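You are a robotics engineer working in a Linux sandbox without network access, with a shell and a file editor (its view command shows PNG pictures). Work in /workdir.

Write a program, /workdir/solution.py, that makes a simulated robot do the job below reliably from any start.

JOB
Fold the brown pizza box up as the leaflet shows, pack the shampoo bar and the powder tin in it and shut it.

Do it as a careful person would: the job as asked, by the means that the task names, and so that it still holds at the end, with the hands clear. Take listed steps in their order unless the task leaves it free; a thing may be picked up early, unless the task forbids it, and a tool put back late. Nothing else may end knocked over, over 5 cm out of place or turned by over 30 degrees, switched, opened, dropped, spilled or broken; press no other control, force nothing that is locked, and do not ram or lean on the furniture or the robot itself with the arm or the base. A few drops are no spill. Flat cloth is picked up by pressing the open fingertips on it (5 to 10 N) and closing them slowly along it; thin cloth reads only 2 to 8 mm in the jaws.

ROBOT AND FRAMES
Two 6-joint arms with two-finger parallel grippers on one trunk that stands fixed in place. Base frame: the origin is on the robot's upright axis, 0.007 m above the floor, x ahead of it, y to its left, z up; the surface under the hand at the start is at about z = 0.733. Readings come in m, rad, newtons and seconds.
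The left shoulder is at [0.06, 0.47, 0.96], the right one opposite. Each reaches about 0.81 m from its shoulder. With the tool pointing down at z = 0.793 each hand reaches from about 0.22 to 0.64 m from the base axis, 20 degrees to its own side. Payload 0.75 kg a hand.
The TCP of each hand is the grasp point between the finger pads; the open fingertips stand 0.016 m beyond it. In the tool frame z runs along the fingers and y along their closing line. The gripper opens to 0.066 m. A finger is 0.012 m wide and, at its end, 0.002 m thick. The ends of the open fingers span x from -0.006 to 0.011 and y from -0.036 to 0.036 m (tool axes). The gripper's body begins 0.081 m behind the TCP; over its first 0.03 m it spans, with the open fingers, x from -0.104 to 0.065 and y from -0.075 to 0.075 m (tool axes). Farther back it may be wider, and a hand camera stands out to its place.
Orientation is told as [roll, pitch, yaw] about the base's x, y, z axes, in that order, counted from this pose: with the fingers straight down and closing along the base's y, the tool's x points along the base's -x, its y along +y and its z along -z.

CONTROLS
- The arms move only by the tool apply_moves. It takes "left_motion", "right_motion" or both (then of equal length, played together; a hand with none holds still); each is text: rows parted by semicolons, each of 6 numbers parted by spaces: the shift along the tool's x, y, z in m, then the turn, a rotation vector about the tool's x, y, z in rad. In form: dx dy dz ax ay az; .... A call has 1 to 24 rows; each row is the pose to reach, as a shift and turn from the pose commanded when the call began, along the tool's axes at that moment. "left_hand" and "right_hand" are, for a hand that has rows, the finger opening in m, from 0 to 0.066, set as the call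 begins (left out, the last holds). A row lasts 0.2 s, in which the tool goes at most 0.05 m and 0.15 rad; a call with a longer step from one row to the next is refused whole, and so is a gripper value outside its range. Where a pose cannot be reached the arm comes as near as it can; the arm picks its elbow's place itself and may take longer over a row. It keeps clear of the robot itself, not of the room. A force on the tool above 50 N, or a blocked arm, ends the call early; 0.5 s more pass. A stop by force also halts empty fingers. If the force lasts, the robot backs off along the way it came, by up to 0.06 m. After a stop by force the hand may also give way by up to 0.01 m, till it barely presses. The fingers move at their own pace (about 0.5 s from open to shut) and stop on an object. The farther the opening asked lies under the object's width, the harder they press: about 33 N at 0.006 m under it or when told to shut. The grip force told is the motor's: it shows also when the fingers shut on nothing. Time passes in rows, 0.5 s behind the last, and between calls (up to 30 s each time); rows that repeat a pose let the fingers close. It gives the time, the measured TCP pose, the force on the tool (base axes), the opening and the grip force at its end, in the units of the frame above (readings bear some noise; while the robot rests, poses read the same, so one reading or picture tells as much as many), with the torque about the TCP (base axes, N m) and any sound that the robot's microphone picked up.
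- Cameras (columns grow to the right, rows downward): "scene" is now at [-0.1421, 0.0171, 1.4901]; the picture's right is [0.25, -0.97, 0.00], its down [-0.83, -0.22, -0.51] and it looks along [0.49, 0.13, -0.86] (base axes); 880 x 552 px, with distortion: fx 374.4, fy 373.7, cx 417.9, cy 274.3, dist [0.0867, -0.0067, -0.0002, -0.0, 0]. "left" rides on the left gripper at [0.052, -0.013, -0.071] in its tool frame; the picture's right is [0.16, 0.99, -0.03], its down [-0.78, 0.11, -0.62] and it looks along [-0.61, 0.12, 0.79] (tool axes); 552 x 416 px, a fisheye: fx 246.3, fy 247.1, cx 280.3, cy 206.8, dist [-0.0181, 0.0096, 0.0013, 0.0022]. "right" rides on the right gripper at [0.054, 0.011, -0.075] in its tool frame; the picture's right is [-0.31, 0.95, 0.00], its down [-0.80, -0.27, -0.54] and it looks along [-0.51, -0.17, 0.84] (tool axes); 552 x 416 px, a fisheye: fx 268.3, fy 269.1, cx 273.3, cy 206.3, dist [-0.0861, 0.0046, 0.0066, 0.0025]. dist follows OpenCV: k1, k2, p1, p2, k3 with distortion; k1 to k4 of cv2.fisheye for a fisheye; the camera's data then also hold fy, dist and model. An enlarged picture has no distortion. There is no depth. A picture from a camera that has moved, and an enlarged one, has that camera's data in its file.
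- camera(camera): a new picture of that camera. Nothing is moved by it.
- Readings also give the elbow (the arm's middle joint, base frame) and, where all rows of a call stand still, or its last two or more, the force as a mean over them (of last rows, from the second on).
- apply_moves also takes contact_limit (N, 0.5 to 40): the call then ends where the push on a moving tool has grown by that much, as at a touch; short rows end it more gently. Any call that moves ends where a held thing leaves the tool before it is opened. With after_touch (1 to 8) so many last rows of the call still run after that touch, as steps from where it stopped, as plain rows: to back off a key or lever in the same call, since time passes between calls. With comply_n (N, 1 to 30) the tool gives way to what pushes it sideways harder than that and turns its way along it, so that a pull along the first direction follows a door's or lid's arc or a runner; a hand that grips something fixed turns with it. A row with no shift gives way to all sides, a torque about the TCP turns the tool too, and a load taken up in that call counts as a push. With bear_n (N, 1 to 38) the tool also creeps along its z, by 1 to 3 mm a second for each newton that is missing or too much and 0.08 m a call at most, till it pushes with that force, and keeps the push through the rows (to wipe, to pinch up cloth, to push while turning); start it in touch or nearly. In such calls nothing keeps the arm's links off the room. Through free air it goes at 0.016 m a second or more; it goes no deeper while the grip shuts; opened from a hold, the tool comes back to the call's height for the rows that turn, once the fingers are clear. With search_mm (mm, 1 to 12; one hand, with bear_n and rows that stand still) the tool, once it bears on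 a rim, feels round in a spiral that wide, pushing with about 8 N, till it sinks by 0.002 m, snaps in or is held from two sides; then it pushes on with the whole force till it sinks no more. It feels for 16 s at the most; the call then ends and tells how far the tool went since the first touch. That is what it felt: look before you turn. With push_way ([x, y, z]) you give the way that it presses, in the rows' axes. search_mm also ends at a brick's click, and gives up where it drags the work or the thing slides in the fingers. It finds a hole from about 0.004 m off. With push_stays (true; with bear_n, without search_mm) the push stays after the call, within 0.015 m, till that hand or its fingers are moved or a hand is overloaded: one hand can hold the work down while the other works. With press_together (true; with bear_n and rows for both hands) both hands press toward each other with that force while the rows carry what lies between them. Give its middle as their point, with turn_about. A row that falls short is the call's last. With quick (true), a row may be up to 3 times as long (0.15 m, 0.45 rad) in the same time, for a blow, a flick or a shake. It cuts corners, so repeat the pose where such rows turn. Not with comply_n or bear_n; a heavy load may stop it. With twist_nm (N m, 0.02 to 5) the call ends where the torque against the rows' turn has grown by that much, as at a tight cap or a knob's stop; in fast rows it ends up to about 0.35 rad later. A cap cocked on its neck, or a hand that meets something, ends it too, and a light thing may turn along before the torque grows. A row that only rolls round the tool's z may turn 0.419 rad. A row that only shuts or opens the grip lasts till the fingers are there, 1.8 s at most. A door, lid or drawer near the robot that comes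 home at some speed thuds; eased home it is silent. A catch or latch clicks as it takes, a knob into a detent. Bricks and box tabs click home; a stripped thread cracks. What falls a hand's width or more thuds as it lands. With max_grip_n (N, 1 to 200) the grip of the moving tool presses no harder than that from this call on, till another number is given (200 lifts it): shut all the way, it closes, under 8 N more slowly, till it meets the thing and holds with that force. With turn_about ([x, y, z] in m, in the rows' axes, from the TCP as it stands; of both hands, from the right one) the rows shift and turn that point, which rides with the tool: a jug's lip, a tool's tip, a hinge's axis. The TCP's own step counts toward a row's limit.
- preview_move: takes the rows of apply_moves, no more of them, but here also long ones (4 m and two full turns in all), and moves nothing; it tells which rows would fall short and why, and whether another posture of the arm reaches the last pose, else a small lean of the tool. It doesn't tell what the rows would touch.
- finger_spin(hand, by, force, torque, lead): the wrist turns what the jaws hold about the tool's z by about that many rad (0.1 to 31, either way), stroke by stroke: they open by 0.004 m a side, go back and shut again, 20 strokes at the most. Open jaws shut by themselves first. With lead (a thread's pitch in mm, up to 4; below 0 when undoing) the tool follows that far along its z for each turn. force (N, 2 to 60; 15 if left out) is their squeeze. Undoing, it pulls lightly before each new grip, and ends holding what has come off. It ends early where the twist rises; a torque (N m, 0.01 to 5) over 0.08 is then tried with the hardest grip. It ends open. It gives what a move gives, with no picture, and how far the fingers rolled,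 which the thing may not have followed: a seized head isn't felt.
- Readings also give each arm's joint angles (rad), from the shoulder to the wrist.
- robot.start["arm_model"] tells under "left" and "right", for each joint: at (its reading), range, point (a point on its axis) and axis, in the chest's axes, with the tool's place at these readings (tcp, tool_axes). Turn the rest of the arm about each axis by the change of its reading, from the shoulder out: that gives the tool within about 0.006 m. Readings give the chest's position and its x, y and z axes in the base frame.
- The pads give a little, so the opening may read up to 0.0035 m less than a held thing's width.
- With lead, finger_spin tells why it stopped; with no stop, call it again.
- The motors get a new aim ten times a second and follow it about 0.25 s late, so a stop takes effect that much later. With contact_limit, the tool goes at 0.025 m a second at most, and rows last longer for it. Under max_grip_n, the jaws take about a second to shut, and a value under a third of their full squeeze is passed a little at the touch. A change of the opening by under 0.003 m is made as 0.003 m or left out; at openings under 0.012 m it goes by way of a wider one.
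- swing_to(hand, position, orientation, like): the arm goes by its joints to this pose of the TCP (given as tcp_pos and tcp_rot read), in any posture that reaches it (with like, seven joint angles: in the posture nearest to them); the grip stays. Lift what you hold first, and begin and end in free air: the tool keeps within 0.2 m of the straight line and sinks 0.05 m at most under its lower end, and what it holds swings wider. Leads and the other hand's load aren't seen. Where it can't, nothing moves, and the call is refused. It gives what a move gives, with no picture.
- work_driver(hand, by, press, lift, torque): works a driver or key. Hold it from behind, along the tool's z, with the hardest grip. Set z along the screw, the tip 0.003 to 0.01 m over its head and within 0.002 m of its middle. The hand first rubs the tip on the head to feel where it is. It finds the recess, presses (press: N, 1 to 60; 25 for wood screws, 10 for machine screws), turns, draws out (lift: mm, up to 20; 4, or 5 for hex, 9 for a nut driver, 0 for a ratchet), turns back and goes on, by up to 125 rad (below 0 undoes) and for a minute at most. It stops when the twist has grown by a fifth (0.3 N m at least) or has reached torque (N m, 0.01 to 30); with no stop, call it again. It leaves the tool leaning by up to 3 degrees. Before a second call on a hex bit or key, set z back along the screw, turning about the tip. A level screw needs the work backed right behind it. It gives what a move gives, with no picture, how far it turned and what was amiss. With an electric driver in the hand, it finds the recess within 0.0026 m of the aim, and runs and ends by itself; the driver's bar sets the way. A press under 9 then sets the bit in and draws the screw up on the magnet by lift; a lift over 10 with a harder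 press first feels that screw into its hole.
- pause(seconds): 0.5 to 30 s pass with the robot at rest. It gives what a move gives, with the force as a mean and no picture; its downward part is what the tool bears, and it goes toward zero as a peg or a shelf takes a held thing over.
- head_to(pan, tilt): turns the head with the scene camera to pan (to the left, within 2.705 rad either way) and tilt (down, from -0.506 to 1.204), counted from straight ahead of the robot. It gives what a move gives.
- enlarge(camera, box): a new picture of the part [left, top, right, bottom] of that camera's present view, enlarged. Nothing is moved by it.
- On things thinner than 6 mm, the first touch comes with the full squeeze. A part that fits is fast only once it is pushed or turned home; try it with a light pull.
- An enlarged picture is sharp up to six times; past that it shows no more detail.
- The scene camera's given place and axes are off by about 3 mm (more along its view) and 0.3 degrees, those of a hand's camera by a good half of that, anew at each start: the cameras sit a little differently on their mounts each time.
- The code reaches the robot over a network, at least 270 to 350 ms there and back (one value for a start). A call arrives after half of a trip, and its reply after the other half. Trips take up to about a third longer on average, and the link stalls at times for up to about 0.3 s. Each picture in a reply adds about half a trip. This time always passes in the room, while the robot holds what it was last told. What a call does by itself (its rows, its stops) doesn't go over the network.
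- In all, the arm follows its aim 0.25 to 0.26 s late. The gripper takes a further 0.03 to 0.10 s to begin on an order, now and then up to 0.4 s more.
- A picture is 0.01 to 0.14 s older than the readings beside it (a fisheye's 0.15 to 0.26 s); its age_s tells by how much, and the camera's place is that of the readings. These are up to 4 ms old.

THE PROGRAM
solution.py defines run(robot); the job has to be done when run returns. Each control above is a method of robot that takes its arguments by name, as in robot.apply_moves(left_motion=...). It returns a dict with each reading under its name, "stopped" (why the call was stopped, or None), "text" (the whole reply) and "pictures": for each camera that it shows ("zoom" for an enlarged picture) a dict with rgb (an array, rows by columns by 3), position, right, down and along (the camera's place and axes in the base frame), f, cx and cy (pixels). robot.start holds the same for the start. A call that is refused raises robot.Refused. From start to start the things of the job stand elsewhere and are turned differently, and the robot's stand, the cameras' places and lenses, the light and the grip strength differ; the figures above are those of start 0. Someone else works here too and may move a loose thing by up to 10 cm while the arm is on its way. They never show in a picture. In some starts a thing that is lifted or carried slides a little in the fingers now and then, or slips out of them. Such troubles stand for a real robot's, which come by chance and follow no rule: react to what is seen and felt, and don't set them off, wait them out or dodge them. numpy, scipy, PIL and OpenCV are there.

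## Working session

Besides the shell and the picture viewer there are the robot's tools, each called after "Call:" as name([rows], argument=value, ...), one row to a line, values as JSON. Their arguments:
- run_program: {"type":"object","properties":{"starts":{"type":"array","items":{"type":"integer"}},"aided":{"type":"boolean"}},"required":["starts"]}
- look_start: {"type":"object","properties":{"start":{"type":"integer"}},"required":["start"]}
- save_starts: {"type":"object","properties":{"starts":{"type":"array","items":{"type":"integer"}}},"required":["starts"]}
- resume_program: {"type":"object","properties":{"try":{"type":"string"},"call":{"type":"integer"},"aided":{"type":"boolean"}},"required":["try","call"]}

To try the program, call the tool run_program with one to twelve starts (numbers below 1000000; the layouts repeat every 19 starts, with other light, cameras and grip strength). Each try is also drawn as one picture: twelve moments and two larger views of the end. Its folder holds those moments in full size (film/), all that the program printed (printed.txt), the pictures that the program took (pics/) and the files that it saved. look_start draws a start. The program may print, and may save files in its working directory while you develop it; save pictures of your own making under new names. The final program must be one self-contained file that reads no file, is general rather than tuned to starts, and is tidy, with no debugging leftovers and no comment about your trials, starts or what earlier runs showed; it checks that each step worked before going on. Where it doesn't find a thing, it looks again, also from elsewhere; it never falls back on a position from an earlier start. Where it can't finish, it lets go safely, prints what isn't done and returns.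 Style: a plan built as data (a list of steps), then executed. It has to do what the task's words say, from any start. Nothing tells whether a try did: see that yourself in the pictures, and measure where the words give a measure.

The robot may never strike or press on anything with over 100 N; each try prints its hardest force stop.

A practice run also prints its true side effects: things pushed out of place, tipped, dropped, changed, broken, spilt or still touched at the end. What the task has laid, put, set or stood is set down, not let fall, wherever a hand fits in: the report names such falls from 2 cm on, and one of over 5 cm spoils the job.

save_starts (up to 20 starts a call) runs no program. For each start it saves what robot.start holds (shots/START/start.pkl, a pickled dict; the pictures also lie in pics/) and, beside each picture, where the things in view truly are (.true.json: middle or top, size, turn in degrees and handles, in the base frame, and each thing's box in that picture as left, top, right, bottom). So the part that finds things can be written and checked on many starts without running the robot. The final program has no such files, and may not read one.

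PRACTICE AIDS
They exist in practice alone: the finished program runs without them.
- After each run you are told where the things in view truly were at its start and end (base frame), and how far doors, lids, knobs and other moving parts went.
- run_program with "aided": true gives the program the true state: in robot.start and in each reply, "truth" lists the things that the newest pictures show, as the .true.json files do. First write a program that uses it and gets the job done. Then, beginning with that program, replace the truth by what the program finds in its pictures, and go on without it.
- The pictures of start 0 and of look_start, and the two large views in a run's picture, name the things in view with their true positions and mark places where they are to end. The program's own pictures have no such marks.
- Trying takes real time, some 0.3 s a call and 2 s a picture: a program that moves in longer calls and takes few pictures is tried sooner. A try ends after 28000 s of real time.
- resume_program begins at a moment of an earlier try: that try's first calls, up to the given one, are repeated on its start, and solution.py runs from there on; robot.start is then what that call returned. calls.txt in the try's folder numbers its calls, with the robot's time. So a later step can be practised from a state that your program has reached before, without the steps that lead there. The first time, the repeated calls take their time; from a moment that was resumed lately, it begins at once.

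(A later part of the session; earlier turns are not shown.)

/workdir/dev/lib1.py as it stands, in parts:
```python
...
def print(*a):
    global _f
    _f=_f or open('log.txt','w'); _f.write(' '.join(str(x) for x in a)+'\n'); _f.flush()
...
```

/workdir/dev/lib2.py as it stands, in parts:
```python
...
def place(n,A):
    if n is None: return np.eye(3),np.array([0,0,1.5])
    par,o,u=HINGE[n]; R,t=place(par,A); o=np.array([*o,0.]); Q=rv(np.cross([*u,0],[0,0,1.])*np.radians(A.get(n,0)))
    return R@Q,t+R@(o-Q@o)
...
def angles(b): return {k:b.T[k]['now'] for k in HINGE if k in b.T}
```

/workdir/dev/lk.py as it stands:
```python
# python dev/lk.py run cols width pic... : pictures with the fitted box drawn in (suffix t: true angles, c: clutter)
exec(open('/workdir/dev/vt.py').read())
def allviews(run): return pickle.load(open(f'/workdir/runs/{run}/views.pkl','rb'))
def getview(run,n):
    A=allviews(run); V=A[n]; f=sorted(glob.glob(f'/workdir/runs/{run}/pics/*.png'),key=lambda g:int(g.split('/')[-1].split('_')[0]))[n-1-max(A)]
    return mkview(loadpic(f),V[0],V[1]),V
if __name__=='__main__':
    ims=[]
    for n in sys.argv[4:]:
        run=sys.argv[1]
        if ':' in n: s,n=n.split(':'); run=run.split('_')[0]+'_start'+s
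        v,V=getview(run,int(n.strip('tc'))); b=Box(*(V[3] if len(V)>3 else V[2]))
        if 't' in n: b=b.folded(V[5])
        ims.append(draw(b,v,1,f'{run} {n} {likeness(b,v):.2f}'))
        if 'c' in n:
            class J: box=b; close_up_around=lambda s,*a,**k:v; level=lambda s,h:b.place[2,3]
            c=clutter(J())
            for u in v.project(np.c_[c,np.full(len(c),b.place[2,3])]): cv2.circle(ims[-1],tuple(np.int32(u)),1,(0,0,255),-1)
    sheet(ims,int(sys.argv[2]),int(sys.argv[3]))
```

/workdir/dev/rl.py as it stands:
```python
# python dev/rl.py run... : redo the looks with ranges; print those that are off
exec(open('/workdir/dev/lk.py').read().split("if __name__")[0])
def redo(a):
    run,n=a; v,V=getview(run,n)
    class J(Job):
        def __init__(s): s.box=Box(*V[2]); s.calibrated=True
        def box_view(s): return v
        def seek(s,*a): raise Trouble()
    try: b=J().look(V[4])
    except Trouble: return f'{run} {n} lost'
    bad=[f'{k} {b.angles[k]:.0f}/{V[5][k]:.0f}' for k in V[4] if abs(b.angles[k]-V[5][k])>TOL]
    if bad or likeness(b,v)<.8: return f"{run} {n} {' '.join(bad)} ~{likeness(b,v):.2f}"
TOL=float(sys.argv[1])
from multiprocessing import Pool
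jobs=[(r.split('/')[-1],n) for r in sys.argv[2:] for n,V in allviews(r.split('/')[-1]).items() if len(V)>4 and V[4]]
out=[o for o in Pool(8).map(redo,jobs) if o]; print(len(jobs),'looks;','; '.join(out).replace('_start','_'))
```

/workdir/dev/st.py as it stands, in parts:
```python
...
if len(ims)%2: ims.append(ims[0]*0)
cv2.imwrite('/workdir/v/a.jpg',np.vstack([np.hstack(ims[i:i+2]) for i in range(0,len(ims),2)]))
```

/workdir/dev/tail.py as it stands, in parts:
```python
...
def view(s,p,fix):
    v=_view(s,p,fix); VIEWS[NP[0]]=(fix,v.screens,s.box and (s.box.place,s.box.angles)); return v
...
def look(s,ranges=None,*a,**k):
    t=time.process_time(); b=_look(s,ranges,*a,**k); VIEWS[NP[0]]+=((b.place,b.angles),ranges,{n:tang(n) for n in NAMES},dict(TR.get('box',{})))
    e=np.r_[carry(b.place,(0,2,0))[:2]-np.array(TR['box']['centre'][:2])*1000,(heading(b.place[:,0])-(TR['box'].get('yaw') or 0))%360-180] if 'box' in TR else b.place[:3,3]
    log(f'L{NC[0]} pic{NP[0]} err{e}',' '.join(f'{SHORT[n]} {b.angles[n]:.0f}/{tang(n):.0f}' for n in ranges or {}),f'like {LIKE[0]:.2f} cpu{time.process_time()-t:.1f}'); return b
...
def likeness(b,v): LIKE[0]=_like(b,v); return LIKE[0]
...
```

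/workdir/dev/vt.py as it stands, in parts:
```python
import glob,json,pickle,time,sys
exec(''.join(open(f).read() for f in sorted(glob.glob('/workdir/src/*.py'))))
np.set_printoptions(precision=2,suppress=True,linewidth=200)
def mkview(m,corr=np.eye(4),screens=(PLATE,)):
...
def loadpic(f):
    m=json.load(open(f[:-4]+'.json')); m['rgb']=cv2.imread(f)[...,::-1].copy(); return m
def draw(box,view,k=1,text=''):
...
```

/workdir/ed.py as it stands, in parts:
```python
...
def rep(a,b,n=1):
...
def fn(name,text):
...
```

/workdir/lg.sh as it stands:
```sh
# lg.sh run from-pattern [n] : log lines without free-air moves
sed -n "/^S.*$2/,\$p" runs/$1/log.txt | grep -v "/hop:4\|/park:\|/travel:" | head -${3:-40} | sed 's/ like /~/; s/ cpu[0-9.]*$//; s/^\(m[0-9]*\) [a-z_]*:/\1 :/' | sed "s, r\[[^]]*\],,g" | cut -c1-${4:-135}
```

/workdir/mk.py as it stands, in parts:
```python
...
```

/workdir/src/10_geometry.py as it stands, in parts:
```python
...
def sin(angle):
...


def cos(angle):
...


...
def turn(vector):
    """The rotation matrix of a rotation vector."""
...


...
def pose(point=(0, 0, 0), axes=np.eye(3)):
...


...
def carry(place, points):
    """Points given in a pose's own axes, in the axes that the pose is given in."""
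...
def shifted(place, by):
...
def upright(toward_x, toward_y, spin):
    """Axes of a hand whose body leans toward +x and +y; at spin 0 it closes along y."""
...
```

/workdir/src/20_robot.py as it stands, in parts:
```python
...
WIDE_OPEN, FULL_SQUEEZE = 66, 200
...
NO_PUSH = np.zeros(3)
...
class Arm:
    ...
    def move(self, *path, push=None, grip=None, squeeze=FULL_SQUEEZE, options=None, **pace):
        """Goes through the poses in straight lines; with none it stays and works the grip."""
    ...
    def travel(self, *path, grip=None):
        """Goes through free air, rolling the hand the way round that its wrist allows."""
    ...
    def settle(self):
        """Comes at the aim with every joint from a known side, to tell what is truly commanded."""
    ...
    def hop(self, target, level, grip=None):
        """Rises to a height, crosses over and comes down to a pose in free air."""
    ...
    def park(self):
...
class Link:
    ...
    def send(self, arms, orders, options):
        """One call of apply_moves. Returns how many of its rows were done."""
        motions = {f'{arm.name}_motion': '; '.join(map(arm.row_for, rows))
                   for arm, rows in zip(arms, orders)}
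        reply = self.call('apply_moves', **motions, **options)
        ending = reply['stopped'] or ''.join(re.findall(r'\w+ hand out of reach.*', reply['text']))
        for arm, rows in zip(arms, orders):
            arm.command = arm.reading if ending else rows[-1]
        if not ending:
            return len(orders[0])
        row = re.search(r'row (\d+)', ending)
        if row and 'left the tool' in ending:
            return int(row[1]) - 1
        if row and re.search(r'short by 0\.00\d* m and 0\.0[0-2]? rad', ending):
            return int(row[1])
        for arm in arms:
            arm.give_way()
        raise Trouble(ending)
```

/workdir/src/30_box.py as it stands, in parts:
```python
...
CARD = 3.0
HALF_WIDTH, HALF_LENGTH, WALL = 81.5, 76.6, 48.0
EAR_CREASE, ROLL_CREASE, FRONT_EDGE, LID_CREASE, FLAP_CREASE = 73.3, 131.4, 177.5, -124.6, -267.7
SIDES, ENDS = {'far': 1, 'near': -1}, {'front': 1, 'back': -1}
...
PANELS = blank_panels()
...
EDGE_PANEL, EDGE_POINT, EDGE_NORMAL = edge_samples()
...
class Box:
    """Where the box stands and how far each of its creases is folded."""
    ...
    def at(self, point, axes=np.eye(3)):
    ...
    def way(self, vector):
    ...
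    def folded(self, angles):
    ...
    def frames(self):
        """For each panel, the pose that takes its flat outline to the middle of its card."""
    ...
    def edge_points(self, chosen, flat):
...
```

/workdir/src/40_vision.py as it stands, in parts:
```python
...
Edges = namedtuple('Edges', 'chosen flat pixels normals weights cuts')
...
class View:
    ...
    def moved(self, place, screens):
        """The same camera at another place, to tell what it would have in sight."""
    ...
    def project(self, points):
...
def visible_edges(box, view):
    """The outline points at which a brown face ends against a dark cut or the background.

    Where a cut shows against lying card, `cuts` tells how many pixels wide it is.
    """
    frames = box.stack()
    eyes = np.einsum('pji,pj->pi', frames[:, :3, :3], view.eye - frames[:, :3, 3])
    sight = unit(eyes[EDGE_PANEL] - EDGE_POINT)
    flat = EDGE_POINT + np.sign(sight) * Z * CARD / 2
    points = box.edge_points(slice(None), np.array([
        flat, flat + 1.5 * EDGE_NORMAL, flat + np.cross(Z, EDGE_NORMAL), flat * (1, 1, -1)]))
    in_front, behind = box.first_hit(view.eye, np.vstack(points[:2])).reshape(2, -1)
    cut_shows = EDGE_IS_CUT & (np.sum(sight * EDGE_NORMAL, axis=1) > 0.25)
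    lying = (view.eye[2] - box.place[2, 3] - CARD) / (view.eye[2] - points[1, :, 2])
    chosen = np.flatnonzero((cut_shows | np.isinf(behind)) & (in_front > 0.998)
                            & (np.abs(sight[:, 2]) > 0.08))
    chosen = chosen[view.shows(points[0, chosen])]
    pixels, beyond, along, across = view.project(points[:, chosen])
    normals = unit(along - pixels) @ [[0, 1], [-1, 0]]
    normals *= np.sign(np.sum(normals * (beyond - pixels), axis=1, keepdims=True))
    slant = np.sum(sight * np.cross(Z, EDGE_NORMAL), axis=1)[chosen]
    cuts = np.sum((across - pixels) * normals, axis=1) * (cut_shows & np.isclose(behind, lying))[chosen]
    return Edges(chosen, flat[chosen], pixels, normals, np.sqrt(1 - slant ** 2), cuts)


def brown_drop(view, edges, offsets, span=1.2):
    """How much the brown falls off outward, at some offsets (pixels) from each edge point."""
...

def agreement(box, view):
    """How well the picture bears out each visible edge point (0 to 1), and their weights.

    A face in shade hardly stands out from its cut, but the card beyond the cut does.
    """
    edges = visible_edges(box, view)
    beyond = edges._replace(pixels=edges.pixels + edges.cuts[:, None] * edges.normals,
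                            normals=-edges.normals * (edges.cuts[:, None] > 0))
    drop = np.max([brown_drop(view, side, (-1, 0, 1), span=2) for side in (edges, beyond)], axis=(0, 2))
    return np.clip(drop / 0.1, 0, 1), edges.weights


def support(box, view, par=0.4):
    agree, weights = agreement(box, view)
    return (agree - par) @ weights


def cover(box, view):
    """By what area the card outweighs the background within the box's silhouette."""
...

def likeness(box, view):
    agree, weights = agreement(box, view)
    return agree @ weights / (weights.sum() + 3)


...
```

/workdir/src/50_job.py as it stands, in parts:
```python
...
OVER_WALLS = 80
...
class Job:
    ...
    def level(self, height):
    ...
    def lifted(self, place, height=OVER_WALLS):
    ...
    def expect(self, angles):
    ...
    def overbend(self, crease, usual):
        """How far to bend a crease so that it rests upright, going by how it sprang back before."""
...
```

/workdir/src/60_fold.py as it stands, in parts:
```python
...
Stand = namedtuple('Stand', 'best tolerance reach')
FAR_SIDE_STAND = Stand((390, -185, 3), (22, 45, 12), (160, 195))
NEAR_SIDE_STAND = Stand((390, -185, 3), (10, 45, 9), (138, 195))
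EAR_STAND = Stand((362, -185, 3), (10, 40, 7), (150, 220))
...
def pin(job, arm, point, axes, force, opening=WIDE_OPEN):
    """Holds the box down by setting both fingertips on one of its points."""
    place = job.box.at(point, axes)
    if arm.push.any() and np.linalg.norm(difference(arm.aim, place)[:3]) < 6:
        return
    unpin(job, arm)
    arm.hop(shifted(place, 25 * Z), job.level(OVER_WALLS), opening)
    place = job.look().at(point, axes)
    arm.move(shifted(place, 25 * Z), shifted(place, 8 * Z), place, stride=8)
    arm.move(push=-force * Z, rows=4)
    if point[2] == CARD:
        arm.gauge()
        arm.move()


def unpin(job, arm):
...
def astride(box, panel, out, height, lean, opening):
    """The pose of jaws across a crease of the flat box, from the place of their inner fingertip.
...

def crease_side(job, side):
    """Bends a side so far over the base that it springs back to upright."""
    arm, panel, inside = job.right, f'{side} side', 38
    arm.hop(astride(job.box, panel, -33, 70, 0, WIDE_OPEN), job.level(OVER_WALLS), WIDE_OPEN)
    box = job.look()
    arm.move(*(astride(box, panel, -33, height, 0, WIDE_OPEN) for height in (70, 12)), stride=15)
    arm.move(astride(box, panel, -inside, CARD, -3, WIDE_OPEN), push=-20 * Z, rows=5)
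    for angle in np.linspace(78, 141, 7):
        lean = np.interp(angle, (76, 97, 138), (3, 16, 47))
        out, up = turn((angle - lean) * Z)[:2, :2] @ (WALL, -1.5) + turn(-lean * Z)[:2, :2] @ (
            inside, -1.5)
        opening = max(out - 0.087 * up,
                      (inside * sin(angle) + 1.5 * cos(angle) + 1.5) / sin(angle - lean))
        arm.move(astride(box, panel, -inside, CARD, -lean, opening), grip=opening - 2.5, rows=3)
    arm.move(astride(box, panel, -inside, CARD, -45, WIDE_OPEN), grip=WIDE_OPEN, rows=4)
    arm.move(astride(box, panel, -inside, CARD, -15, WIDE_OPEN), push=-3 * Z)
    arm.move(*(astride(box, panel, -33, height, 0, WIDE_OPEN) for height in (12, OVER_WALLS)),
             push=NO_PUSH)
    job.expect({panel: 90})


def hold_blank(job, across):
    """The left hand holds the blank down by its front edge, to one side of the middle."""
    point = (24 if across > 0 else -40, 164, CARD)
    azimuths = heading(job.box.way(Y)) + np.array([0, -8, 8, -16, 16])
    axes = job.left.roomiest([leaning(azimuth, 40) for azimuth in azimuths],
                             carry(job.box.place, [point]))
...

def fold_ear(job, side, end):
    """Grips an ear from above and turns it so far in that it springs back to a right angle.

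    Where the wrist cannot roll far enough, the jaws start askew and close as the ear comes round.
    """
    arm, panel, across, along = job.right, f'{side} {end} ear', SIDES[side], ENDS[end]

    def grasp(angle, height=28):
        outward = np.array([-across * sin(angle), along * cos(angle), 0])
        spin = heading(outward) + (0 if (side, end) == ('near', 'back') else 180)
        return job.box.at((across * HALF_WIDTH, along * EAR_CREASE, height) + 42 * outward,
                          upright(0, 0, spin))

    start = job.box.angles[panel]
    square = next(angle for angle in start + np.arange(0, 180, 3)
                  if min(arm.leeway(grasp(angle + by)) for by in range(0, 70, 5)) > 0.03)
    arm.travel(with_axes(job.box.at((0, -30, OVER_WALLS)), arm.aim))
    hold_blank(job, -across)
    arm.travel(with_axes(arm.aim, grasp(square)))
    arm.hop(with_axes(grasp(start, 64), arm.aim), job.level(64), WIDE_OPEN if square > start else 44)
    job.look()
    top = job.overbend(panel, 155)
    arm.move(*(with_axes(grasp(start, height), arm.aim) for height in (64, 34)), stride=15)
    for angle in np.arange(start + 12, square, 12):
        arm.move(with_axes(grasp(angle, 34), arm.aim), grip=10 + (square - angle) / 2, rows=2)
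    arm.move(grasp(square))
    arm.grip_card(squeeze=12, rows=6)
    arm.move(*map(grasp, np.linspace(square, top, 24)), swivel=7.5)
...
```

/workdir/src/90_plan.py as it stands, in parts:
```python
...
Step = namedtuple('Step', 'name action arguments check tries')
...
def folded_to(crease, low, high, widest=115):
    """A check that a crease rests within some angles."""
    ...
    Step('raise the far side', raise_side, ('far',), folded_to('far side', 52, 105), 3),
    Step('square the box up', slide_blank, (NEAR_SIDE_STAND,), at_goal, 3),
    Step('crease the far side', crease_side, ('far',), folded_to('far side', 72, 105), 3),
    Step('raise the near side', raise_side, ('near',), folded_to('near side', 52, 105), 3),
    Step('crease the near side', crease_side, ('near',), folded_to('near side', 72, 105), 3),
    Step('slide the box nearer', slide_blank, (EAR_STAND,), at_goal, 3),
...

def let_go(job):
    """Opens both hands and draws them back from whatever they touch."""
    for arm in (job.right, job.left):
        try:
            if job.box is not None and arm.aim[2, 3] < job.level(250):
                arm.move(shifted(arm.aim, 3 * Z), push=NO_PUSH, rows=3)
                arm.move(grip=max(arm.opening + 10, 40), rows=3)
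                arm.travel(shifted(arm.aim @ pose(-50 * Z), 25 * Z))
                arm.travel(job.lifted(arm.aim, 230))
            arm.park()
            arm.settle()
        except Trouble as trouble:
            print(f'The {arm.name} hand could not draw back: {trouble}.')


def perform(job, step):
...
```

```bash
cd /workdir && python - <<'E'
from ed import *
rep("    lying = (view.eye[2] - box.place[2, 3] - CARD) / (view.eye[2] - points[1, :, 2])\n","")
rep("(cut_shows & np.isclose(behind, lying))[chosen]","np.isfinite(behind[chosen])")
rep("Where a cut shows against lying card","Where a cut shows against other card")
E
cat > dev/sc.py <<'E'
# python dev/sc.py run pic crease : merit against angle, and a crop with the true model's edge points
exec(open('/workdir/dev/lk.py').read().split("if __name__")[0])
run,n,cr=sys.argv[1],int(sys.argv[2]),sys.argv[3]
v,V=getview(run,n); b=Box(*V[3]); t=b.folded({cr:V[5][cr]}); A=V[5][cr]
print(' '.join(f'{a:.0f}:{support(b.folded({cr:a}),v,.7):.1f}{cover(b.folded({cr:a}),v)/25-cover(b,v)/25:+.1f}' for a in sorted([b.angles[cr],*(A+np.arange(-20,17,4))])))
im=v.rgb.astype(np.uint8)[...,::-1].copy(); p=v.project(t.edge_points(slice(None),EDGE_POINT)[[PANELS[list(PANELS)[i]].crease==cr for i in EDGE_PANEL]])
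e=visible_edges(t,v); ag=agreement(t,v)[0]
lo,hi=np.int32(p.min(0)-50).clip(0),np.int32(p.max(0)+50); s=min(900/(hi-lo)[0],500/(hi-lo)[1])
im=cv2.resize(im[lo[1]:hi[1],lo[0]:hi[0]],None,fx=s,fy=s,interpolation=cv2.INTER_CUBIC)
for u,a in zip(e.pixels,ag): cv2.circle(im,tuple(np.int32((u-lo+.5)*s)),2,(0,int(255*a),int(255*(1-a))),-1)
cv2.imwrite('/workdir/v/a.jpg',im)
E
python dev/sc.py 058_start0 74 "near wing"; python dev/rl.py 5 runs/058_start[0389] runs/05[0-3]_start2 | cut -c1-900
```

```text
60:33.2+0.0 64:28.2+0.1 68:19.8+0.1 72:20.8+0.1 76:22.0+0.1 80:25.2+0.9 84:29.5+0.9 88:21.8+1.0 92:22.2+1.0 96:21.9+1.0 100:21.8+1.0
105 looks; 058_0 55 far front ear 89/80 ~0.86; 058_0 74 near wing 60/84 ~0.89; 058_0 76 near wing 60/84 ~0.90; 058_8 68  ~0.79; 050_2 43  ~0.75; 050_2 45  ~0.75; 051_2 4 roll 1/6 ~0.92; 052_2 14 back wall 34/18 ~0.87; 052_2 39 back wall 43/49 lid 35/28 ~0.87; 053_2 4  ~0.77
```

View /workdir/v/a.jpg

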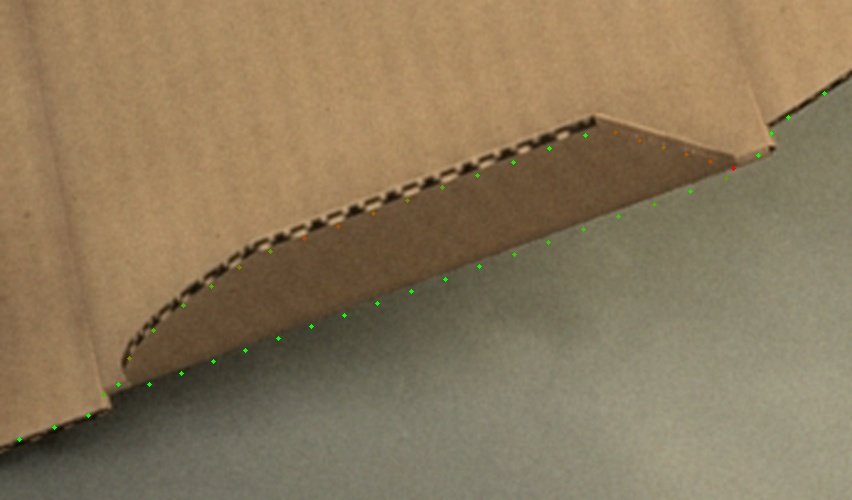

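```bash
cd /workdir && python - <<'E'
from ed import *
fn('agreement','''def agreement(box, view):
    """How well the picture bears out each visible edge point (0 to 1), and those points.

    A face in shade hardly stands out from its cut, but the card beyond the cut does.
    """
    edges = visible_edges(box, view)
    beyond = edges._replace(pixels=edges.pixels + edges.cuts[:, None] * edges.normals,
                            normals=-edges.normals * (edges.cuts[:, None] > 0))
    drops = np.hstack([brown_drop(view, side, (-1, 0, 1), span=2) for side in (edges, beyond)])
    return np.clip(drops.max(axis=1) / np.where(edges.cuts > 0, 0.065, 0.1), 0, 1), edges
''')
fn('support','''def support(box, view, par=0.4):
    agree, edges = agreement(box, view)
    return (agree - np.where(edges.cuts > 0, 0.45, par)) @ edges.weights
''')
fn('likeness','''def likeness(box, view):
    agree, edges = agreement(box, view)
    return agree @ edges.weights / (edges.weights.sum() + 3)
''')
rep('''        for arm, rows in zip(arms, orders):
            arm.command = arm.reading if ending else rows[-1]
        if not ending:
            return len(orders[0])
''','''        if not ending:
            for arm, rows in zip(arms, orders):
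                arm.command = rows[-1]
            return len(orders[0])
        arms = (self.left, self.right) if reply['stopped'] else arms
        for arm in arms:
            arm.command = arm.reading
''')
rep('''< 6:
        return
    unpin(job, arm)''','''< 6:
        arm.move(rows=3)
        return
    unpin(job, arm)''')
fn('pry','''def as_felt(box, arm):
    """The box, shifted by as much as the hand that pins it has come to rest beside its aim."""
    return box.moved(shifted(box.place, arm.miss * (1, 1, 0)))


def pry(job, panel, lean):
    """Bends a lying side a little further up; tells whether the jaws have shut on its faces.

    One fingertip pins the card just inside the crease while the other bites the free edge and
    rocks upward. The crease keeps some of the bend.
    """
    arm, box, angle = job.right, job.box, job.box.angles[panel]
    force, bite, narrowest, rock = ((23, 12, 43, 34) if angle < 4 else (17, 12, 38, 44) if angle < 16
                                    else (12, 10, 30, 44) if angle < 30 else (10, 16, 0, 44))
    span = 5 + WALL * cos(min(angle, 70))
    wide = span + 9
    arm.move(*(astride(box, panel, -7, height, lean, wide)
               for height in (12 + WALL * sin(angle), 12)), grip=wide, stride=15, rows=2)
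    arm.move(astride(box, panel, -7, CARD, lean, wide), stride=3)
    arm.move(push=-min(force, 15) * Z, rows=3)
    arm.move(astride(box, panel, -6, CARD, lean, span if narrowest else span / 2),
             grip=narrowest, squeeze=6 if narrowest else bite, rows=6)
    span, leans = arm.opening, np.linspace(lean, -rock, 24)
    if span > 12:
        box = as_felt(box, arm) if narrowest else box
        arm.move(astride(box, panel, -6, CARD, lean, span), push=-force * Z, rows=2)
        arm.move(*(astride(box, panel, -6, CARD, lean, span) for lean in leans),
                 grip=narrowest, squeeze=bite)
        lean = 9 - rock
        arm.move(astride(box, panel, -6, CARD, lean, arm.opening), push=-4 * Z, rows=3)
    if 0.6 < arm.opening < 12:
        return True
    arm.move(astride(box, panel, -6, CARD + 2, lean, wide), grip=wide, push=NO_PUSH, rows=2)
    arm.move(astride(box, panel, -6, 15, 0, wide), astride(box, panel, -6, 55, 0, wide), rows=3)
    return False
''')
fn('crease_side','''def crease_side(job, side):
    """Bends a side so far over the base that it springs back to upright."""
    arm, panel, inside = job.right, f'{side} side', 38

    def bend(angle, force):
        lean = np.interp(angle, (76, 97, 138), (3, 16, 47))
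        out, up, _ = turn((angle - lean) * Z) @ (WALL, -1.5, 0) + turn(-lean * Z) @ (inside, -1.5, 0)
        opening = max(out - 0.087 * up,
                      (inside * sin(angle) + 1.5 * cos(angle) + 1.5) / sin(angle - lean))
        arm.move(astride(box, panel, -inside, CARD, -lean, opening), grip=opening - 2.5,
                 push=-force * Z, rows=3)

    arm.hop(astride(job.box, panel, -33, 70, 0, WIDE_OPEN), job.level(OVER_WALLS), WIDE_OPEN)
    box = job.look()
    arm.move(*(astride(box, panel, -33, height, 0, WIDE_OPEN) for height in (70, 14)), stride=15)
    arm.move(*(astride(box, panel, -inside, height, -3, WIDE_OPEN) for height in (9, CARD)), rows=3)
    arm.move(push=-16 * Z, rows=3)
    box = as_felt(box, arm)
    for angle in np.linspace(78, 141, 7):
        bend(angle, 18)
    for angle in (126, 110, 94, 78):
        bend(angle, 8)
    arm.move(astride(box, panel, -inside, 8, 0, 60), grip=60, push=NO_PUSH, rows=2)
    arm.move(astride(box, panel, -28, OVER_WALLS, 0, 60))
    job.expect({panel: 80})
''')
fn('fold_ear','''def fold_ear(job, side, end):
    """Pushes an ear so far round with the shut fingers that it springs back to a right angle."""
    arm, panel, across, along = job.right, f'{side} {end} ear', SIDES[side], ENDS[end]

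    def behind(angle, gap=0, height=28):
        frame = job.box.folded({panel: angle}).frames()[panel]
        point = carry(frame, (across * (HALF_WIDTH + 44), along * (EAR_CREASE + 37), -13 - gap))
        return pose((*point[:2], job.level(height)), job.box.way(upright(0, 0, 180)))

    arm.travel(job.box.at((0, -30, OVER_WALLS), upright(0, 0, 180)), grip=0)
    hold_blank(job, -across)
    start = job.box.angles[panel]
    arm.hop(behind(start, 9, 64), job.level(64))
    job.look()
    top = job.overbend(panel, 160)
    arm.move(behind(start, 9, 64), behind(start, 9), stride=15)
    arm.move(*map(behind, np.linspace(start, top, 24)))
    arm.move(*map(behind, np.linspace(top, 70, 12)), behind(70, 5), behind(70, 5, 64))
    job.expect({panel: 85})
''')
fn('let_go','''def let_go(job):
    """Opens both hands and draws them back from whatever they touch."""
    for arm in (job.right, job.left):
        try:
            if job.box is not None and arm.aim[2, 3] < job.level(250):
                spread = (WIDE_OPEN - arm.opening) / 2 * abs(arm.aim[2, 1])
                arm.move(shifted(arm.aim, (3 + spread) * Z), push=NO_PUSH, rows=2)
                arm.move(grip=WIDE_OPEN, rows=3)
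                arm.travel(shifted(arm.aim @ pose(-50 * Z), 25 * Z))
                arm.travel(job.lifted(arm.aim, 230))
            arm.park()
            arm.settle()
        except Trouble as trouble:
            print(f'The {arm.name} hand could not draw back: {trouble}.')
''')
rep('''    Step('square the box up', slide_blank, (NEAR_SIDE_STAND,), at_goal, 3),
    Step('crease the far side', crease_side, ('far',), folded_to('far side', 72, 105), 3),
''','''    Step('crease the far side', crease_side, ('far',), folded_to('far side', 72, 105), 3),
    Step('square the box up', slide_blank, (NEAR_SIDE_STAND,), at_goal, 3),
''')
rep("NEAR_SIDE_STAND = Stand((390,","NEAR_SIDE_STAND = Stand((394,")
E
sed -i 's/ag=agreement(t,v)\[0\]/ag=agreement(t,v)[0]/' dev/sc.py; grep -n "agreement" dev/*.py | cut -c1-140; python dev/rl.py 5 runs/058_start[0389] runs/05[0-3]_start2 runs/054_start[03] | cut -c1-900; sh lg.sh 058_start3 "crease the far" 18 125 | cut -c1-130; grep "^S" runs/058_start[138]/log.txt | cut -c15-100 | grep -v "find\|calib"
```

```text
dev/sc.py:7:e=visible_edges(t,v); ag=agreement(t,v)[0]
dev/vt.py:9:    im=cv2.resize(np.uint8(np.clip(view.rgb[...,::-1],0,255)),None,fx=k,fy=k); e=visible_edges(box,view); a,_=agreement(box,view
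158 looks; 058_0 55 far front ear 89/80 ~0.91; 050_2 43  ~0.77; 050_2 45  ~0.78; 051_2 4 roll 1/6 ~0.93; 052_2 14 back wall 35/18 ~0.90; 052_2 39 back wall 43/49 lid 35/28 ~0.91; 053_2 4  ~0.77
S123 t270 crease the far side | [ 377. -310.  735.] -173.0 fs=71 nfe=1
m125 :3/hop:5 r [81.3 -1.2 69.7] e[-0.2 -1.2 -0.3] w66.0 F[-6 -3 1]
L126 pic39 err[-0.5  2.6  0.7] ~0.97
m127 :5 r [82.4 2 12.3] e[0.9 2 0.3] w66.0 F[1 0 2]
m128 :6 r [77.3 -0.3 4 ] e[0.9 -0.3 -0.7] w66.0 F[4 0 27]
m129 :13 r [69.6 -0.1 4.5] e[1.7 -0.1 -0.3] w46.4 F[7 2 11] fs=79 box[379 -309 735 -173]
m130 :13 r [65.4 -0.4 6.8] e[-0.4 -0.4 -0.4] w42.0 F[6 2 10] fs=90
m131 :13 r [61.2 -1 8.8] e[-2 -1 -0.4] w39.0 F[6 3 10] fs=99 box[375 -311 735 -173]
m132 :13 r [59.7 -1.1 10.8] e[-0.7 -1.1 -0.2] w35.2 F[1 -1 12] fs=111
m133 :13 r [57.6 0 11.7] e[0 0 -0.6] w30.0 F[5 -3 18] fs=120
m134 :13 r [54.4 0.2 11.8] e[-0.1 0.2 -0.9] w25.6 F[6 -2 25] fs=130
m135 :13 r [52.2 0.6 10.7] e[0.4 0.6 -1.1] w20.6 F[2 -2 32] fs=140 ffe=-11 fbe=-11
m136 :14 r [65 0.9 25.8] e[-1.8 0.9 -0.5] w63.6 F[2 -2 17] fs=75 ffe=0 fbe=1 box[371 -311 735 -173]
m137 :15 r [77.2 -1.2 11.9] e[1.8 -1.2 0.4] w65.8 F[-4 -2 4] fs=59 box[363 -314 735 -171]
m138 :16 r [85.1 2.6 80.1] e[3.6 2.6 0.1] w66.0 F[0 0 -4]
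L139 pic40 err[-0.1  2.7 -0.1] fs 59/60~0.97
m141 :3/hop:5 r [82.4 4.7 69.5] e[0.9 4.7 -0.5] w66.0 F[-6 -3 1]
L142 pic41 err[-0.4  2.5  0. ] ~0.96
1/log.txt:S63 t141 drag it within reach | [ 339. -315.  747.] 152.0 
1/log.txt:S67 t141 raise the far side | [ 339. -315.  747.] 152.0 
1/log.txt:S118 t254 square the box up | [ 330. -320.  747.] 152.0 fs=71
1/log.txt:S131 t278 crease the far side | [ 383. -303.  747.] 164.0 fs=71
1/log.txt:S147 t303 raise the near side | [ 380. -302.  747.] 164.0 fs=77
1/log.txt:S204 t420 crease the near side | [ 390. -301.  747.] 164.0 fs=76 ns=62
1/log.txt:S242 t483 end | [ 311. -550. 1058.] 113.0 fs=76 ns=118 nfe=-1 nbe=-1 bw=-8 l
3/log.txt:S65 t149 drag it within reach | [ 338. -251.  735.] 169.0 
3/log.txt:S69 t149 raise the far side | [ 338. -251.  735.] 169.0 
3/log.txt:S110 t245 square the box up | [ 323. -261.  735.] 169.0 fs=71 nfe=1
3/log.txt:S123 t270 crease the far side | [ 377. -310.  735.] -173.0 fs=71 nfe=1
3/log.txt:S155 t320 raise the near side | [ 360. -317.  735.] -171.0 fs=80
3/log.txt:S200 t404 end | [ 360. -317.  735.] -171.0 fs=80 cpu 30
8/log.txt:S64 t147 drag it within reach | [ 430. -122.  743.] -145.0 
8/log.txt:S110 t236 raise the far side | [ 408. -179.  743.] -159.0 
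8/log.txt:S151 t326 square the box up | [ 385. -200.  743.] -158.0 fs=70 ffe=-1 nfe=1 
8/log.txt:S164 t354 crease the far side | [ 395. -143.  743.] -177.0 fs=70 ffe=-1 nfe=
8/log.txt:S181 t381 raise the near side | [ 387. -142.  743.] -176.0 fs=77
8/log.txt:S223 t474 crease the near side | [ 410. -137.  743.] -176.0 fs=77 ns=73
8/log.txt:S240 t502 slide the box nearer | [ 417. -135.  743.] -175.0 fs=76 ns=80
8/log.txt:S253 t527 fold the far front ear in | [ 383. -166.  743.] -160.0 fs=77 ns=80
8/log.txt:S274 t575 fold the far back ear in | [ 383. -166.  743.] -159.0 fs=76 ns=80 
8/log.txt:S287 t604 fold the near front ear in | [ 384. -165.  743.] -159.0 fs=78 ns=8
8/log.txt:S338 t715 end | [ 381. -171.  743.] -157.0 fs=78 ns=80 ffe=80 nfe=47 fbe=80 
```

```bash
cd /workdir && python - <<'E'
from ed import *
rep('''    chosen = np.flatnonzero((cut_shows | np.isinf(behind)) & (in_front > 0.998)
                            & (np.abs(sight[:, 2]) > 0.08))
''','''    stands_out = np.where(np.isinf(behind), np.abs(sight[:, 2]) > 0.08, cut_shows)
    chosen = np.flatnonzero(stands_out & (in_front > 0.998))
''')
rep('''    normals *= np.sign(np.sum(normals * (beyond - pixels), axis=1, keepdims=True))
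''','''    outward = np.where(cut_shows[chosen, None], across, beyond) - pixels
    widths = np.sum(outward * normals, axis=1)
''')
rep('''    cuts = np.sum((across - pixels) * normals, axis=1) * np.isfinite(behind[chosen])
    return Edges(chosen, flat[chosen], pixels, normals, np.sqrt(1 - slant ** 2), cuts)''','''    return Edges(chosen, flat[chosen], pixels, normals * np.sign(widths[:, None]),
                 np.sqrt(1 - slant ** 2), np.abs(widths) * np.isfinite(behind[chosen]))''')
E
python dev/rl.py 4 runs/058_start[0389] runs/05[0-3]_start2 runs/054_start[03] | cut -c1-900; python mk.py "until=roll the"
```

```text
158 looks; 058_0 55 far front ear 89/80 ~0.91; 058_0 72 near wing 55/59 ~0.86; 050_2 28 far front ear 85/80 ~0.97; 050_2 43  ~0.77; 050_2 45  ~0.78; 051_2 4 front wall 67/79 ~0.88; 052_2 6 near wing 55/59 ~0.92; 052_2 14 back wall 35/18 ~0.90; 052_2 39 back wall 43/49 lid 35/28 ~0.90; 053_2 4  ~0.77; 054_0 92 near side 53/80 ~0.94
```

Call:
run_program(starts=[1,3,8], aided=true)

```text
start 1: the program ran to its end; ended at 760 s after 367 calls; force stops 0; side effects: trial box right back ear is still touched; picture: runs/059_start1/film.png
truly, at the start (base frame, m): brown pizza box middle [0.339, -0.315, 0.747], turned 152.0 degrees; shampoo bar middle [0.501, -0.033, 0.759], turned 137.0 degrees; brown pizza box inside top [0.338, -0.317, 0.749], turned 152.0 degrees; powder tin middle [0.408, -0.048, 0.759], turned 92.0 degrees; leaflet middle [0.646, -0.35, 0.879], turned -111.0 degrees; brown pizza box left side middle [0.433, -0.364, 0.747], turned to -0.0 degrees (shut 90.0, open 0.0); brown pizza box left back ear middle [0.386, -0.453, 0.747], turned to 0.0 degrees (shut 90.0, open 0.0); brown pizza box left front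 ear middle [0.48, -0.273, 0.747], turned to -0.0 degrees (shut 90.0, open 0.0); brown pizza box back wall middle [0.292, -0.404, 0.747], turned to -0.0 degrees (shut 90.0, open 0.0); brown pizza box front wall middle [0.386, -0.226, 0.747], turned to -0.0 degrees (shut 90.0, open 0.0); brown pizza box left lid wing middle [0.331, -0.536, 0.747], turned to 0.0 degrees (shut 90.0, open 0.0); brown pizza box wall top middle [0.399, -0.202, 0.747], turned to -0.0 degrees (shut 90.0, open 0.0); brown pizza box inner wall middle [0.411, -0.178, 0.747], turned to 0.0 degrees (shut 90.0, open 0.0); brown pizza box lid middle [0.248, -0.489, 0.747], turned to 0.0 degrees (shut 90.0, open 0.0); brown pizza box right side middle [0.246, -0.266, 0.747], turned to -0.0 degrees (shut 90.0, open 0.0); brown pizza box right back ear middle [0.199, -0.355, 0.747], turned to 0.0 degrees (shut 90.0, open 0.0)
truly, at the end (base frame, m): brown pizza box middle [0.299, -0.317, 0.747], turned 154.0 degrees; shampoo bar middle [0.501, -0.033, 0.759], turned 137.0 degrees; brown pizza box inside top [0.299, -0.319, 0.749], turned 154.0 degrees; powder tin middle [0.408, -0.048, 0.759], turned 92.0 degrees; brown pizza box left back ear middle [0.326, -0.416, 0.78], turned to 83.0 degrees (shut 90.0, open 0.0); brown pizza box left lid wing middle [0.297, -0.538, 0.747], turned to 0.2 degrees (shut 90.0, open 0.0); brown pizza box lid middle [0.213, -0.493, 0.747], turned to 0.0 degrees (shut 90.0, open 0.0); brown pizza box back wall middle [0.255, -0.408, 0.747], turned to -0.0 degrees (shut 90.0, open 0.0); brown pizza box left side middle [0.382, -0.358, 0.769], turned to 65.5 degrees (shut 90.0, open 0.0); brown pizza box right back ear middle [0.184, -0.372, 0.772], turned to 9.5 degrees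 (shut 90.0, open 0.0); brown pizza box lid flap middle [0.172, -0.575, 0.747], turned to 0.0 degrees (shut 90.0, open 0.0); brown pizza box right lid wing middle [0.126, -0.454, 0.747], turned to 0.3 degrees (shut 90.0, open 0.0); brown pizza box left front ear middle [0.392, -0.276, 0.781], turned to 81.0 degrees (shut 90.0, open 0.0); brown pizza box right side middle [0.225, -0.28, 0.771], turned to 85.5 degrees (shut 90.0, open 0.0); brown pizza box front wall middle [0.344, -0.227, 0.747], turned to 0.0 degrees (shut 90.0, open 0.0); brown pizza box right front ear middle [0.267, -0.187, 0.771], turned to -7.1 degrees (shut 90.0, open 0.0)
truly, parts that move: brown pizza box left side turns from 90 (shut) to 0 (open) degrees: -0 at the start, -0 to 138.9 on the way, 65.5 at the end; brown pizza box left back ear turns from 90 (shut) to 0 (open) degrees: 0 at the start, -10.3 to 157.7 on the way, 83 at the end; brown pizza box left front ear turns from 90 (shut) to 0 (open) degrees: -0 at the start, -10.3 to 154.8 on the way, 81 at the end; brown pizza box back wall turns from 90 (shut) to 0 (open) degrees: -0 at the start, -0.5 to 0.3 on the way, -0 at the end; brown pizza box front wall turns from 90 (shut) to 0 (open) degrees: -0 at the start, -1.1 to 0.5 on the way, 0 at the end; brown pizza box left lid wing turns from 90 (shut) to 0 (open) degrees: 0 at the start, 0 to 0.2 on the way, 0.2 at the end; brown pizza box wall top turns from 90 (shut) to 0 (open) degrees: -0 at the start, -0.2 to 0.4 on the way, -0.2 at the end; brown pizza box inner wall turns from 90 (shut) to 0 (open) degrees: 0 at the start, 0 to 0.4 on the way, 0.1 at the end
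Trying to crease the near side: the check did not pass.
Trying to fold the far front ear in: the check did not pass.
Trying to fold the far front ear in: the check did not pass.
Trying to fold the near front ear in: left hand out of reach, approached as far as the arm can: row 8 (row 8: joint 2 at its end (1 is at the shoulder); short by 0.022 m and 0.017 rad).
Trying to fold the near front ear in: left hand out of reach, approached as far as the arm can: row 4 (row 4: joint 2 at its end (1 is at the shoulder); short by 0.012 m and 0.0 rad).
Trying to fold the near front ear in: left hand out of reach, approached as far as the arm can: row 4 (row 4: joint 2 at its end (1 is at the shoulder); short by 0.022 m and 0.017 rad).
FAILED fold the near front ear in

start 3: the program ran to its end; ended at 751 s after 367 calls; force stops 0; side effects: none; picture: runs/059_start3/film.png
truly, at the start (base frame, m): brown pizza box middle [0.338, -0.251, 0.735], turned 169.0 degrees; shampoo bar middle [0.469, 0.029, 0.747], turned -21.0 degrees; brown pizza box inside top [0.338, -0.253, 0.736], turned 169.0 degrees; powder tin middle [0.381, -0.008, 0.746], turned -105.0 degrees; leaflet middle [0.622, -0.367, 0.866], turned -82.0 degrees; brown pizza box left side middle [0.442, -0.272, 0.735], turned to -0.0 degrees (shut 90.0, open 0.0); brown pizza box left back ear middle [0.423, -0.37, 0.735], turned to 0.0 degrees (shut 90.0, open 0.0); brown pizza box back wall middle [0.319, -0.35, 0.735], turned to -0.0 degrees (shut 90.0, open 0.0); brown pizza box left front ear middle [0.462, -0.171, 0.735], turned to -0.0 degrees (shut 90.0, open 0.0); brown pizza box left lid wing middle [0.394, -0.465, 0.735], turned to 0.0 degrees (shut 90.0, open 0.0); brown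 pizza box lid middle [0.301, -0.444, 0.735], turned to 0.0 degrees (shut 90.0, open 0.0); brown pizza box front wall middle [0.358, -0.152, 0.735], turned to -0.0 degrees (shut 90.0, open 0.0); brown pizza box wall top middle [0.363, -0.126, 0.735], turned to -0.0 degrees (shut 90.0, open 0.0); brown pizza box inner wall middle [0.368, -0.099, 0.735], turned to 0.0 degrees (shut 90.0, open 0.0); brown pizza box right side middle [0.235, -0.231, 0.735], turned to -0.0 degrees (shut 90.0, open 0.0); brown pizza box right back ear middle [0.216, -0.329, 0.735], turned to 0.0 degrees (shut 90.0, open 0.0)
truly, at the end (base frame, m): brown pizza box middle [0.183, -0.188, 0.735], turned 169.0 degrees; shampoo bar middle [0.471, 0.037, 0.747], turned -27.0 degrees; brown pizza box inside top [0.183, -0.189, 0.736], turned 169.0 degrees; powder tin middle [0.38, 0.007, 0.746], turned -110.0 degrees; brown pizza box left lid wing middle [0.239, -0.401, 0.735], turned to 0.0 degrees (shut 90.0, open 0.0); brown pizza box left back ear middle [0.255, -0.303, 0.756], turned to 0.0 degrees (shut 90.0, open 0.0); brown pizza box lid flap middle [0.129, -0.47, 0.735], turned to 0.0 degrees (shut 90.0, open 0.0); brown pizza box lid middle [0.146, -0.38, 0.735], turned to -0.0 degrees (shut 90.0, open 0.0); brown pizza box back wall middle [0.164, -0.286, 0.735], turned to -0.0 degrees (shut 90.0, open 0.0); leaflet middle [0.622, -0.367, 0.866], turned -82.0 degrees; brown pizza box left side middle [0.274, -0.205, 0.756], turned to 62.2 degrees (shut 90.0, open 0.0); brown pizza box right lid wing middle [0.052, -0.365, 0.735], turned to 0.0 degrees (shut 90.0, open 0.0); checked towel middle [0.585, 0.288, 0.763], its own corners [[0.5, 0.272, 0.738], [0.553, 0.192, 0.755],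 [0.714, 0.371, 0.819], [0.537, 0.242, 0.776]], 17% lying open; laundry tub middle [0.561, 0.265, 0.774], turned -91.0 degrees
truly, parts that move: brown pizza box left side turns from 90 (shut) to 0 (open) degrees: -0 at the start, -0 to 115 on the way, 62.2 at the end; brown pizza box left back ear turns from 90 (shut) to 0 (open) degrees: 0 at the start, 0 to 0 on the way, 0 at the end; brown pizza box back wall turns from 90 (shut) to 0 (open) degrees: -0 at the start, -0.7 to -0 on the way, -0 at the end; brown pizza box left front ear turns from 90 (shut) to 0 (open) degrees: -0 at the start, -0 to -0 on the way, -0 at the end; brown pizza box left lid wing turns from 90 (shut) to 0 (open) degrees: 0 at the start, 0 to 0 on the way, 0 at the end; brown pizza box lid turns from 90 (shut) to 0 (open) degrees: 0 at the start, -0.2 to 0.1 on the way, -0 at the end; brown pizza box front wall turns from 90 (shut) to 0 (open) degrees: -0 at the start, -0 to 0.9 on the way, 0.2 at the end; brown pizza box wall top turns from 90 (shut) to 0 (open) degrees: -0 at the start, -0 to -0 on the way, -0 at the end
Trying to raise the far side: it does not come off the table.
Trying to raise the far side: it does not come off the table.
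Trying to crease the far side: right hand out of reach, approached as far as the arm can: row 3 (row 3: the arm would meet the robot's body; short by 0.003 m and 0.052 rad).
Trying to crease the far side: right hand out of reach, approached as far as the arm can: row 3 (row 3: the arm would meet the robot's body; short by 0.005 m and 0.017 rad).
Trying to crease the far side: right hand out of reach, approached as far as the arm can: row 2 (row 2: the arm would meet the robot's body; short by 0.005 m and 0.017 rad).
FAILED crease the far side

start 8: the program ran to its end; ended at 770 s after 364 calls; force stops 0; side effects: none; picture: runs/059_start8/film.png
truly, at the start (base frame, m): brown pizza box middle [0.43, -0.122, 0.743], turned -145.0 degrees; shampoo bar middle [0.397, 0.113, 0.755], turned -121.0 degrees; brown pizza box inside top [0.431, -0.124, 0.744], turned -145.0 degrees; powder tin middle [0.334, 0.134, 0.756], turned -135.0 degrees; brown pizza box right side middle [0.343, -0.182, 0.743], turned to 0.0 degrees (shut 90.0, open 0.0); brown pizza box right back ear middle [0.4, -0.264, 0.743], turned to 0.0 degrees (shut 90.0, open 0.0); goods tray middle [0.376, 0.123, 0.747], turned 89.0 degrees; brown pizza box back wall middle [0.487, -0.205, 0.743], turned to -0.0 degrees (shut 90.0, open 0.0); brown pizza box right front ear middle [0.285, -0.098, 0.743], turned to -0.0 degrees (shut 90.0, open 0.0); brown pizza box inner wall middle [0.342, 0.006, 0.743], turned to -0.0 degrees (shut 90.0, open 0.0); brown pizza box front wall middle [0.373, -0.039, 0.743], turned to -0.0 degrees (shut 90.0, open 0.0); brown pizza box wall top middle [0.357, -0.017, 0.743], turned to -0.0 degrees (shut 90.0, open 0.0); brown pizza box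 right lid wing middle [0.465, -0.34, 0.743], turned to 0.0 degrees (shut 90.0, open 0.0); brown pizza box left front ear middle [0.459, 0.022, 0.743], turned to 0.0 degrees (shut 90.0, open 0.0); brown pizza box lid middle [0.541, -0.284, 0.743], turned to 0.0 degrees (shut 90.0, open 0.0); brown pizza box left side middle [0.517, -0.062, 0.743], turned to 0.0 degrees (shut 90.0, open 0.0)
truly, at the end (base frame, m): brown pizza box middle [0.389, -0.152, 0.743], turned -157.0 degrees; shampoo bar middle [0.397, 0.113, 0.755], turned -121.0 degrees; brown pizza box inside top [0.389, -0.154, 0.744], turned -157.0 degrees; powder tin middle [0.334, 0.134, 0.756], turned -135.0 degrees; checked towel middle [0.399, 0.451, 0.768], its own corners [[0.342, 0.397, 0.746], [0.433, 0.359, 0.755], [0.458, 0.583, 0.775], [0.364, 0.387, 0.809]], 18% lying open; laundry tub middle [0.396, 0.422, 0.783], turned -58.0 degrees; brown pizza box right lid wing middle [0.38, -0.373, 0.743], turned to 0.1 degrees (shut 90.0, open 0.0); brown pizza box right back ear middle [0.348, -0.279, 0.766], turned to -3.3 degrees (shut 90.0, open 0.0); brown pizza box lid flap middle [0.503, -0.416, 0.743], turned to 0.0 degrees (shut 90.0, open 0.0); brown pizza box lid middle [0.467, -0.332, 0.743], turned to 0.0 degrees (shut 90.0, open 0.0); brown pizza box back wall middle [0.429, -0.245, 0.743], turned to 0.0 degrees (shut 90.0, open 0.0); brown pizza box right side middle [0.31, -0.186, 0.766], turned to 79.1 degrees (shut 90.0, open 0.0); brown pizza box left lid wing middle [0.555, -0.297, 0.743], turned to 0.1 degrees (shut 90.0, open 0.0)
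truly, parts that move: brown pizza box right side turns from 90 (shut) to 0 (open) degrees: 0 at the start, 0 to 137.9 on the way, 79.1 at the end; brown pizza box right back ear turns from 90 (shut) to 0 (open) degrees: 0 at the start, -7.4 to 0 on the way, -3.3 at the end; brown pizza box back wall turns from 90 (shut) to 0 (open) degrees: -0 at the start, -0.6 to 0.2 on the way, 0 at the end; brown pizza box right front ear turns from 90 (shut) to 0 (open) degrees: -0 at the start, -7.4 to 0.1 on the way, -3.3 at the end; brown pizza box inner wall turns from 90 (shut) to 0 (open) degrees: -0 at the start, -0 to 0.1 on the way, 0 at the end; brown pizza box front wall turns from 90 (shut) to 0 (open) degrees: -0 at the start, -0 to 0.6 on the way, 0 at the end; brown pizza box wall top turns from 90 (shut) to 0 (open) degrees: -0 at the start, -0.1 to -0 on the way, -0 at the end; brown pizza box right lid wing turns from 90 (shut) to 0 (open) degrees: 0 at the start, 0 to 0.1 on the way, 0.1 at the end
Trying to drag it within reach: the check did not pass.
Trying to drag it within reach: the check did not pass.
Trying to crease the near side: right hand out of reach, approached as far as the arm can: row 1 (row 1: joint 2 at its end (1 is at the shoulder); short by 0.009 m and 0.017 rad).
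The right hand could not draw back: right hand out of reach, approached as far as the arm can: row 5 (row 5: joint 5 at its end (1 is at the shoulder); short by 0.019 m and 0.017 rad).
Trying to fold the far front ear in: the work is out of reach of the right hand.
Trying to fold the far front ear in: the work is out of reach of the right hand.
Trying to fold the far front ear in: the work is out of reach of the right hand.
FAILED fold the far front ear in
```

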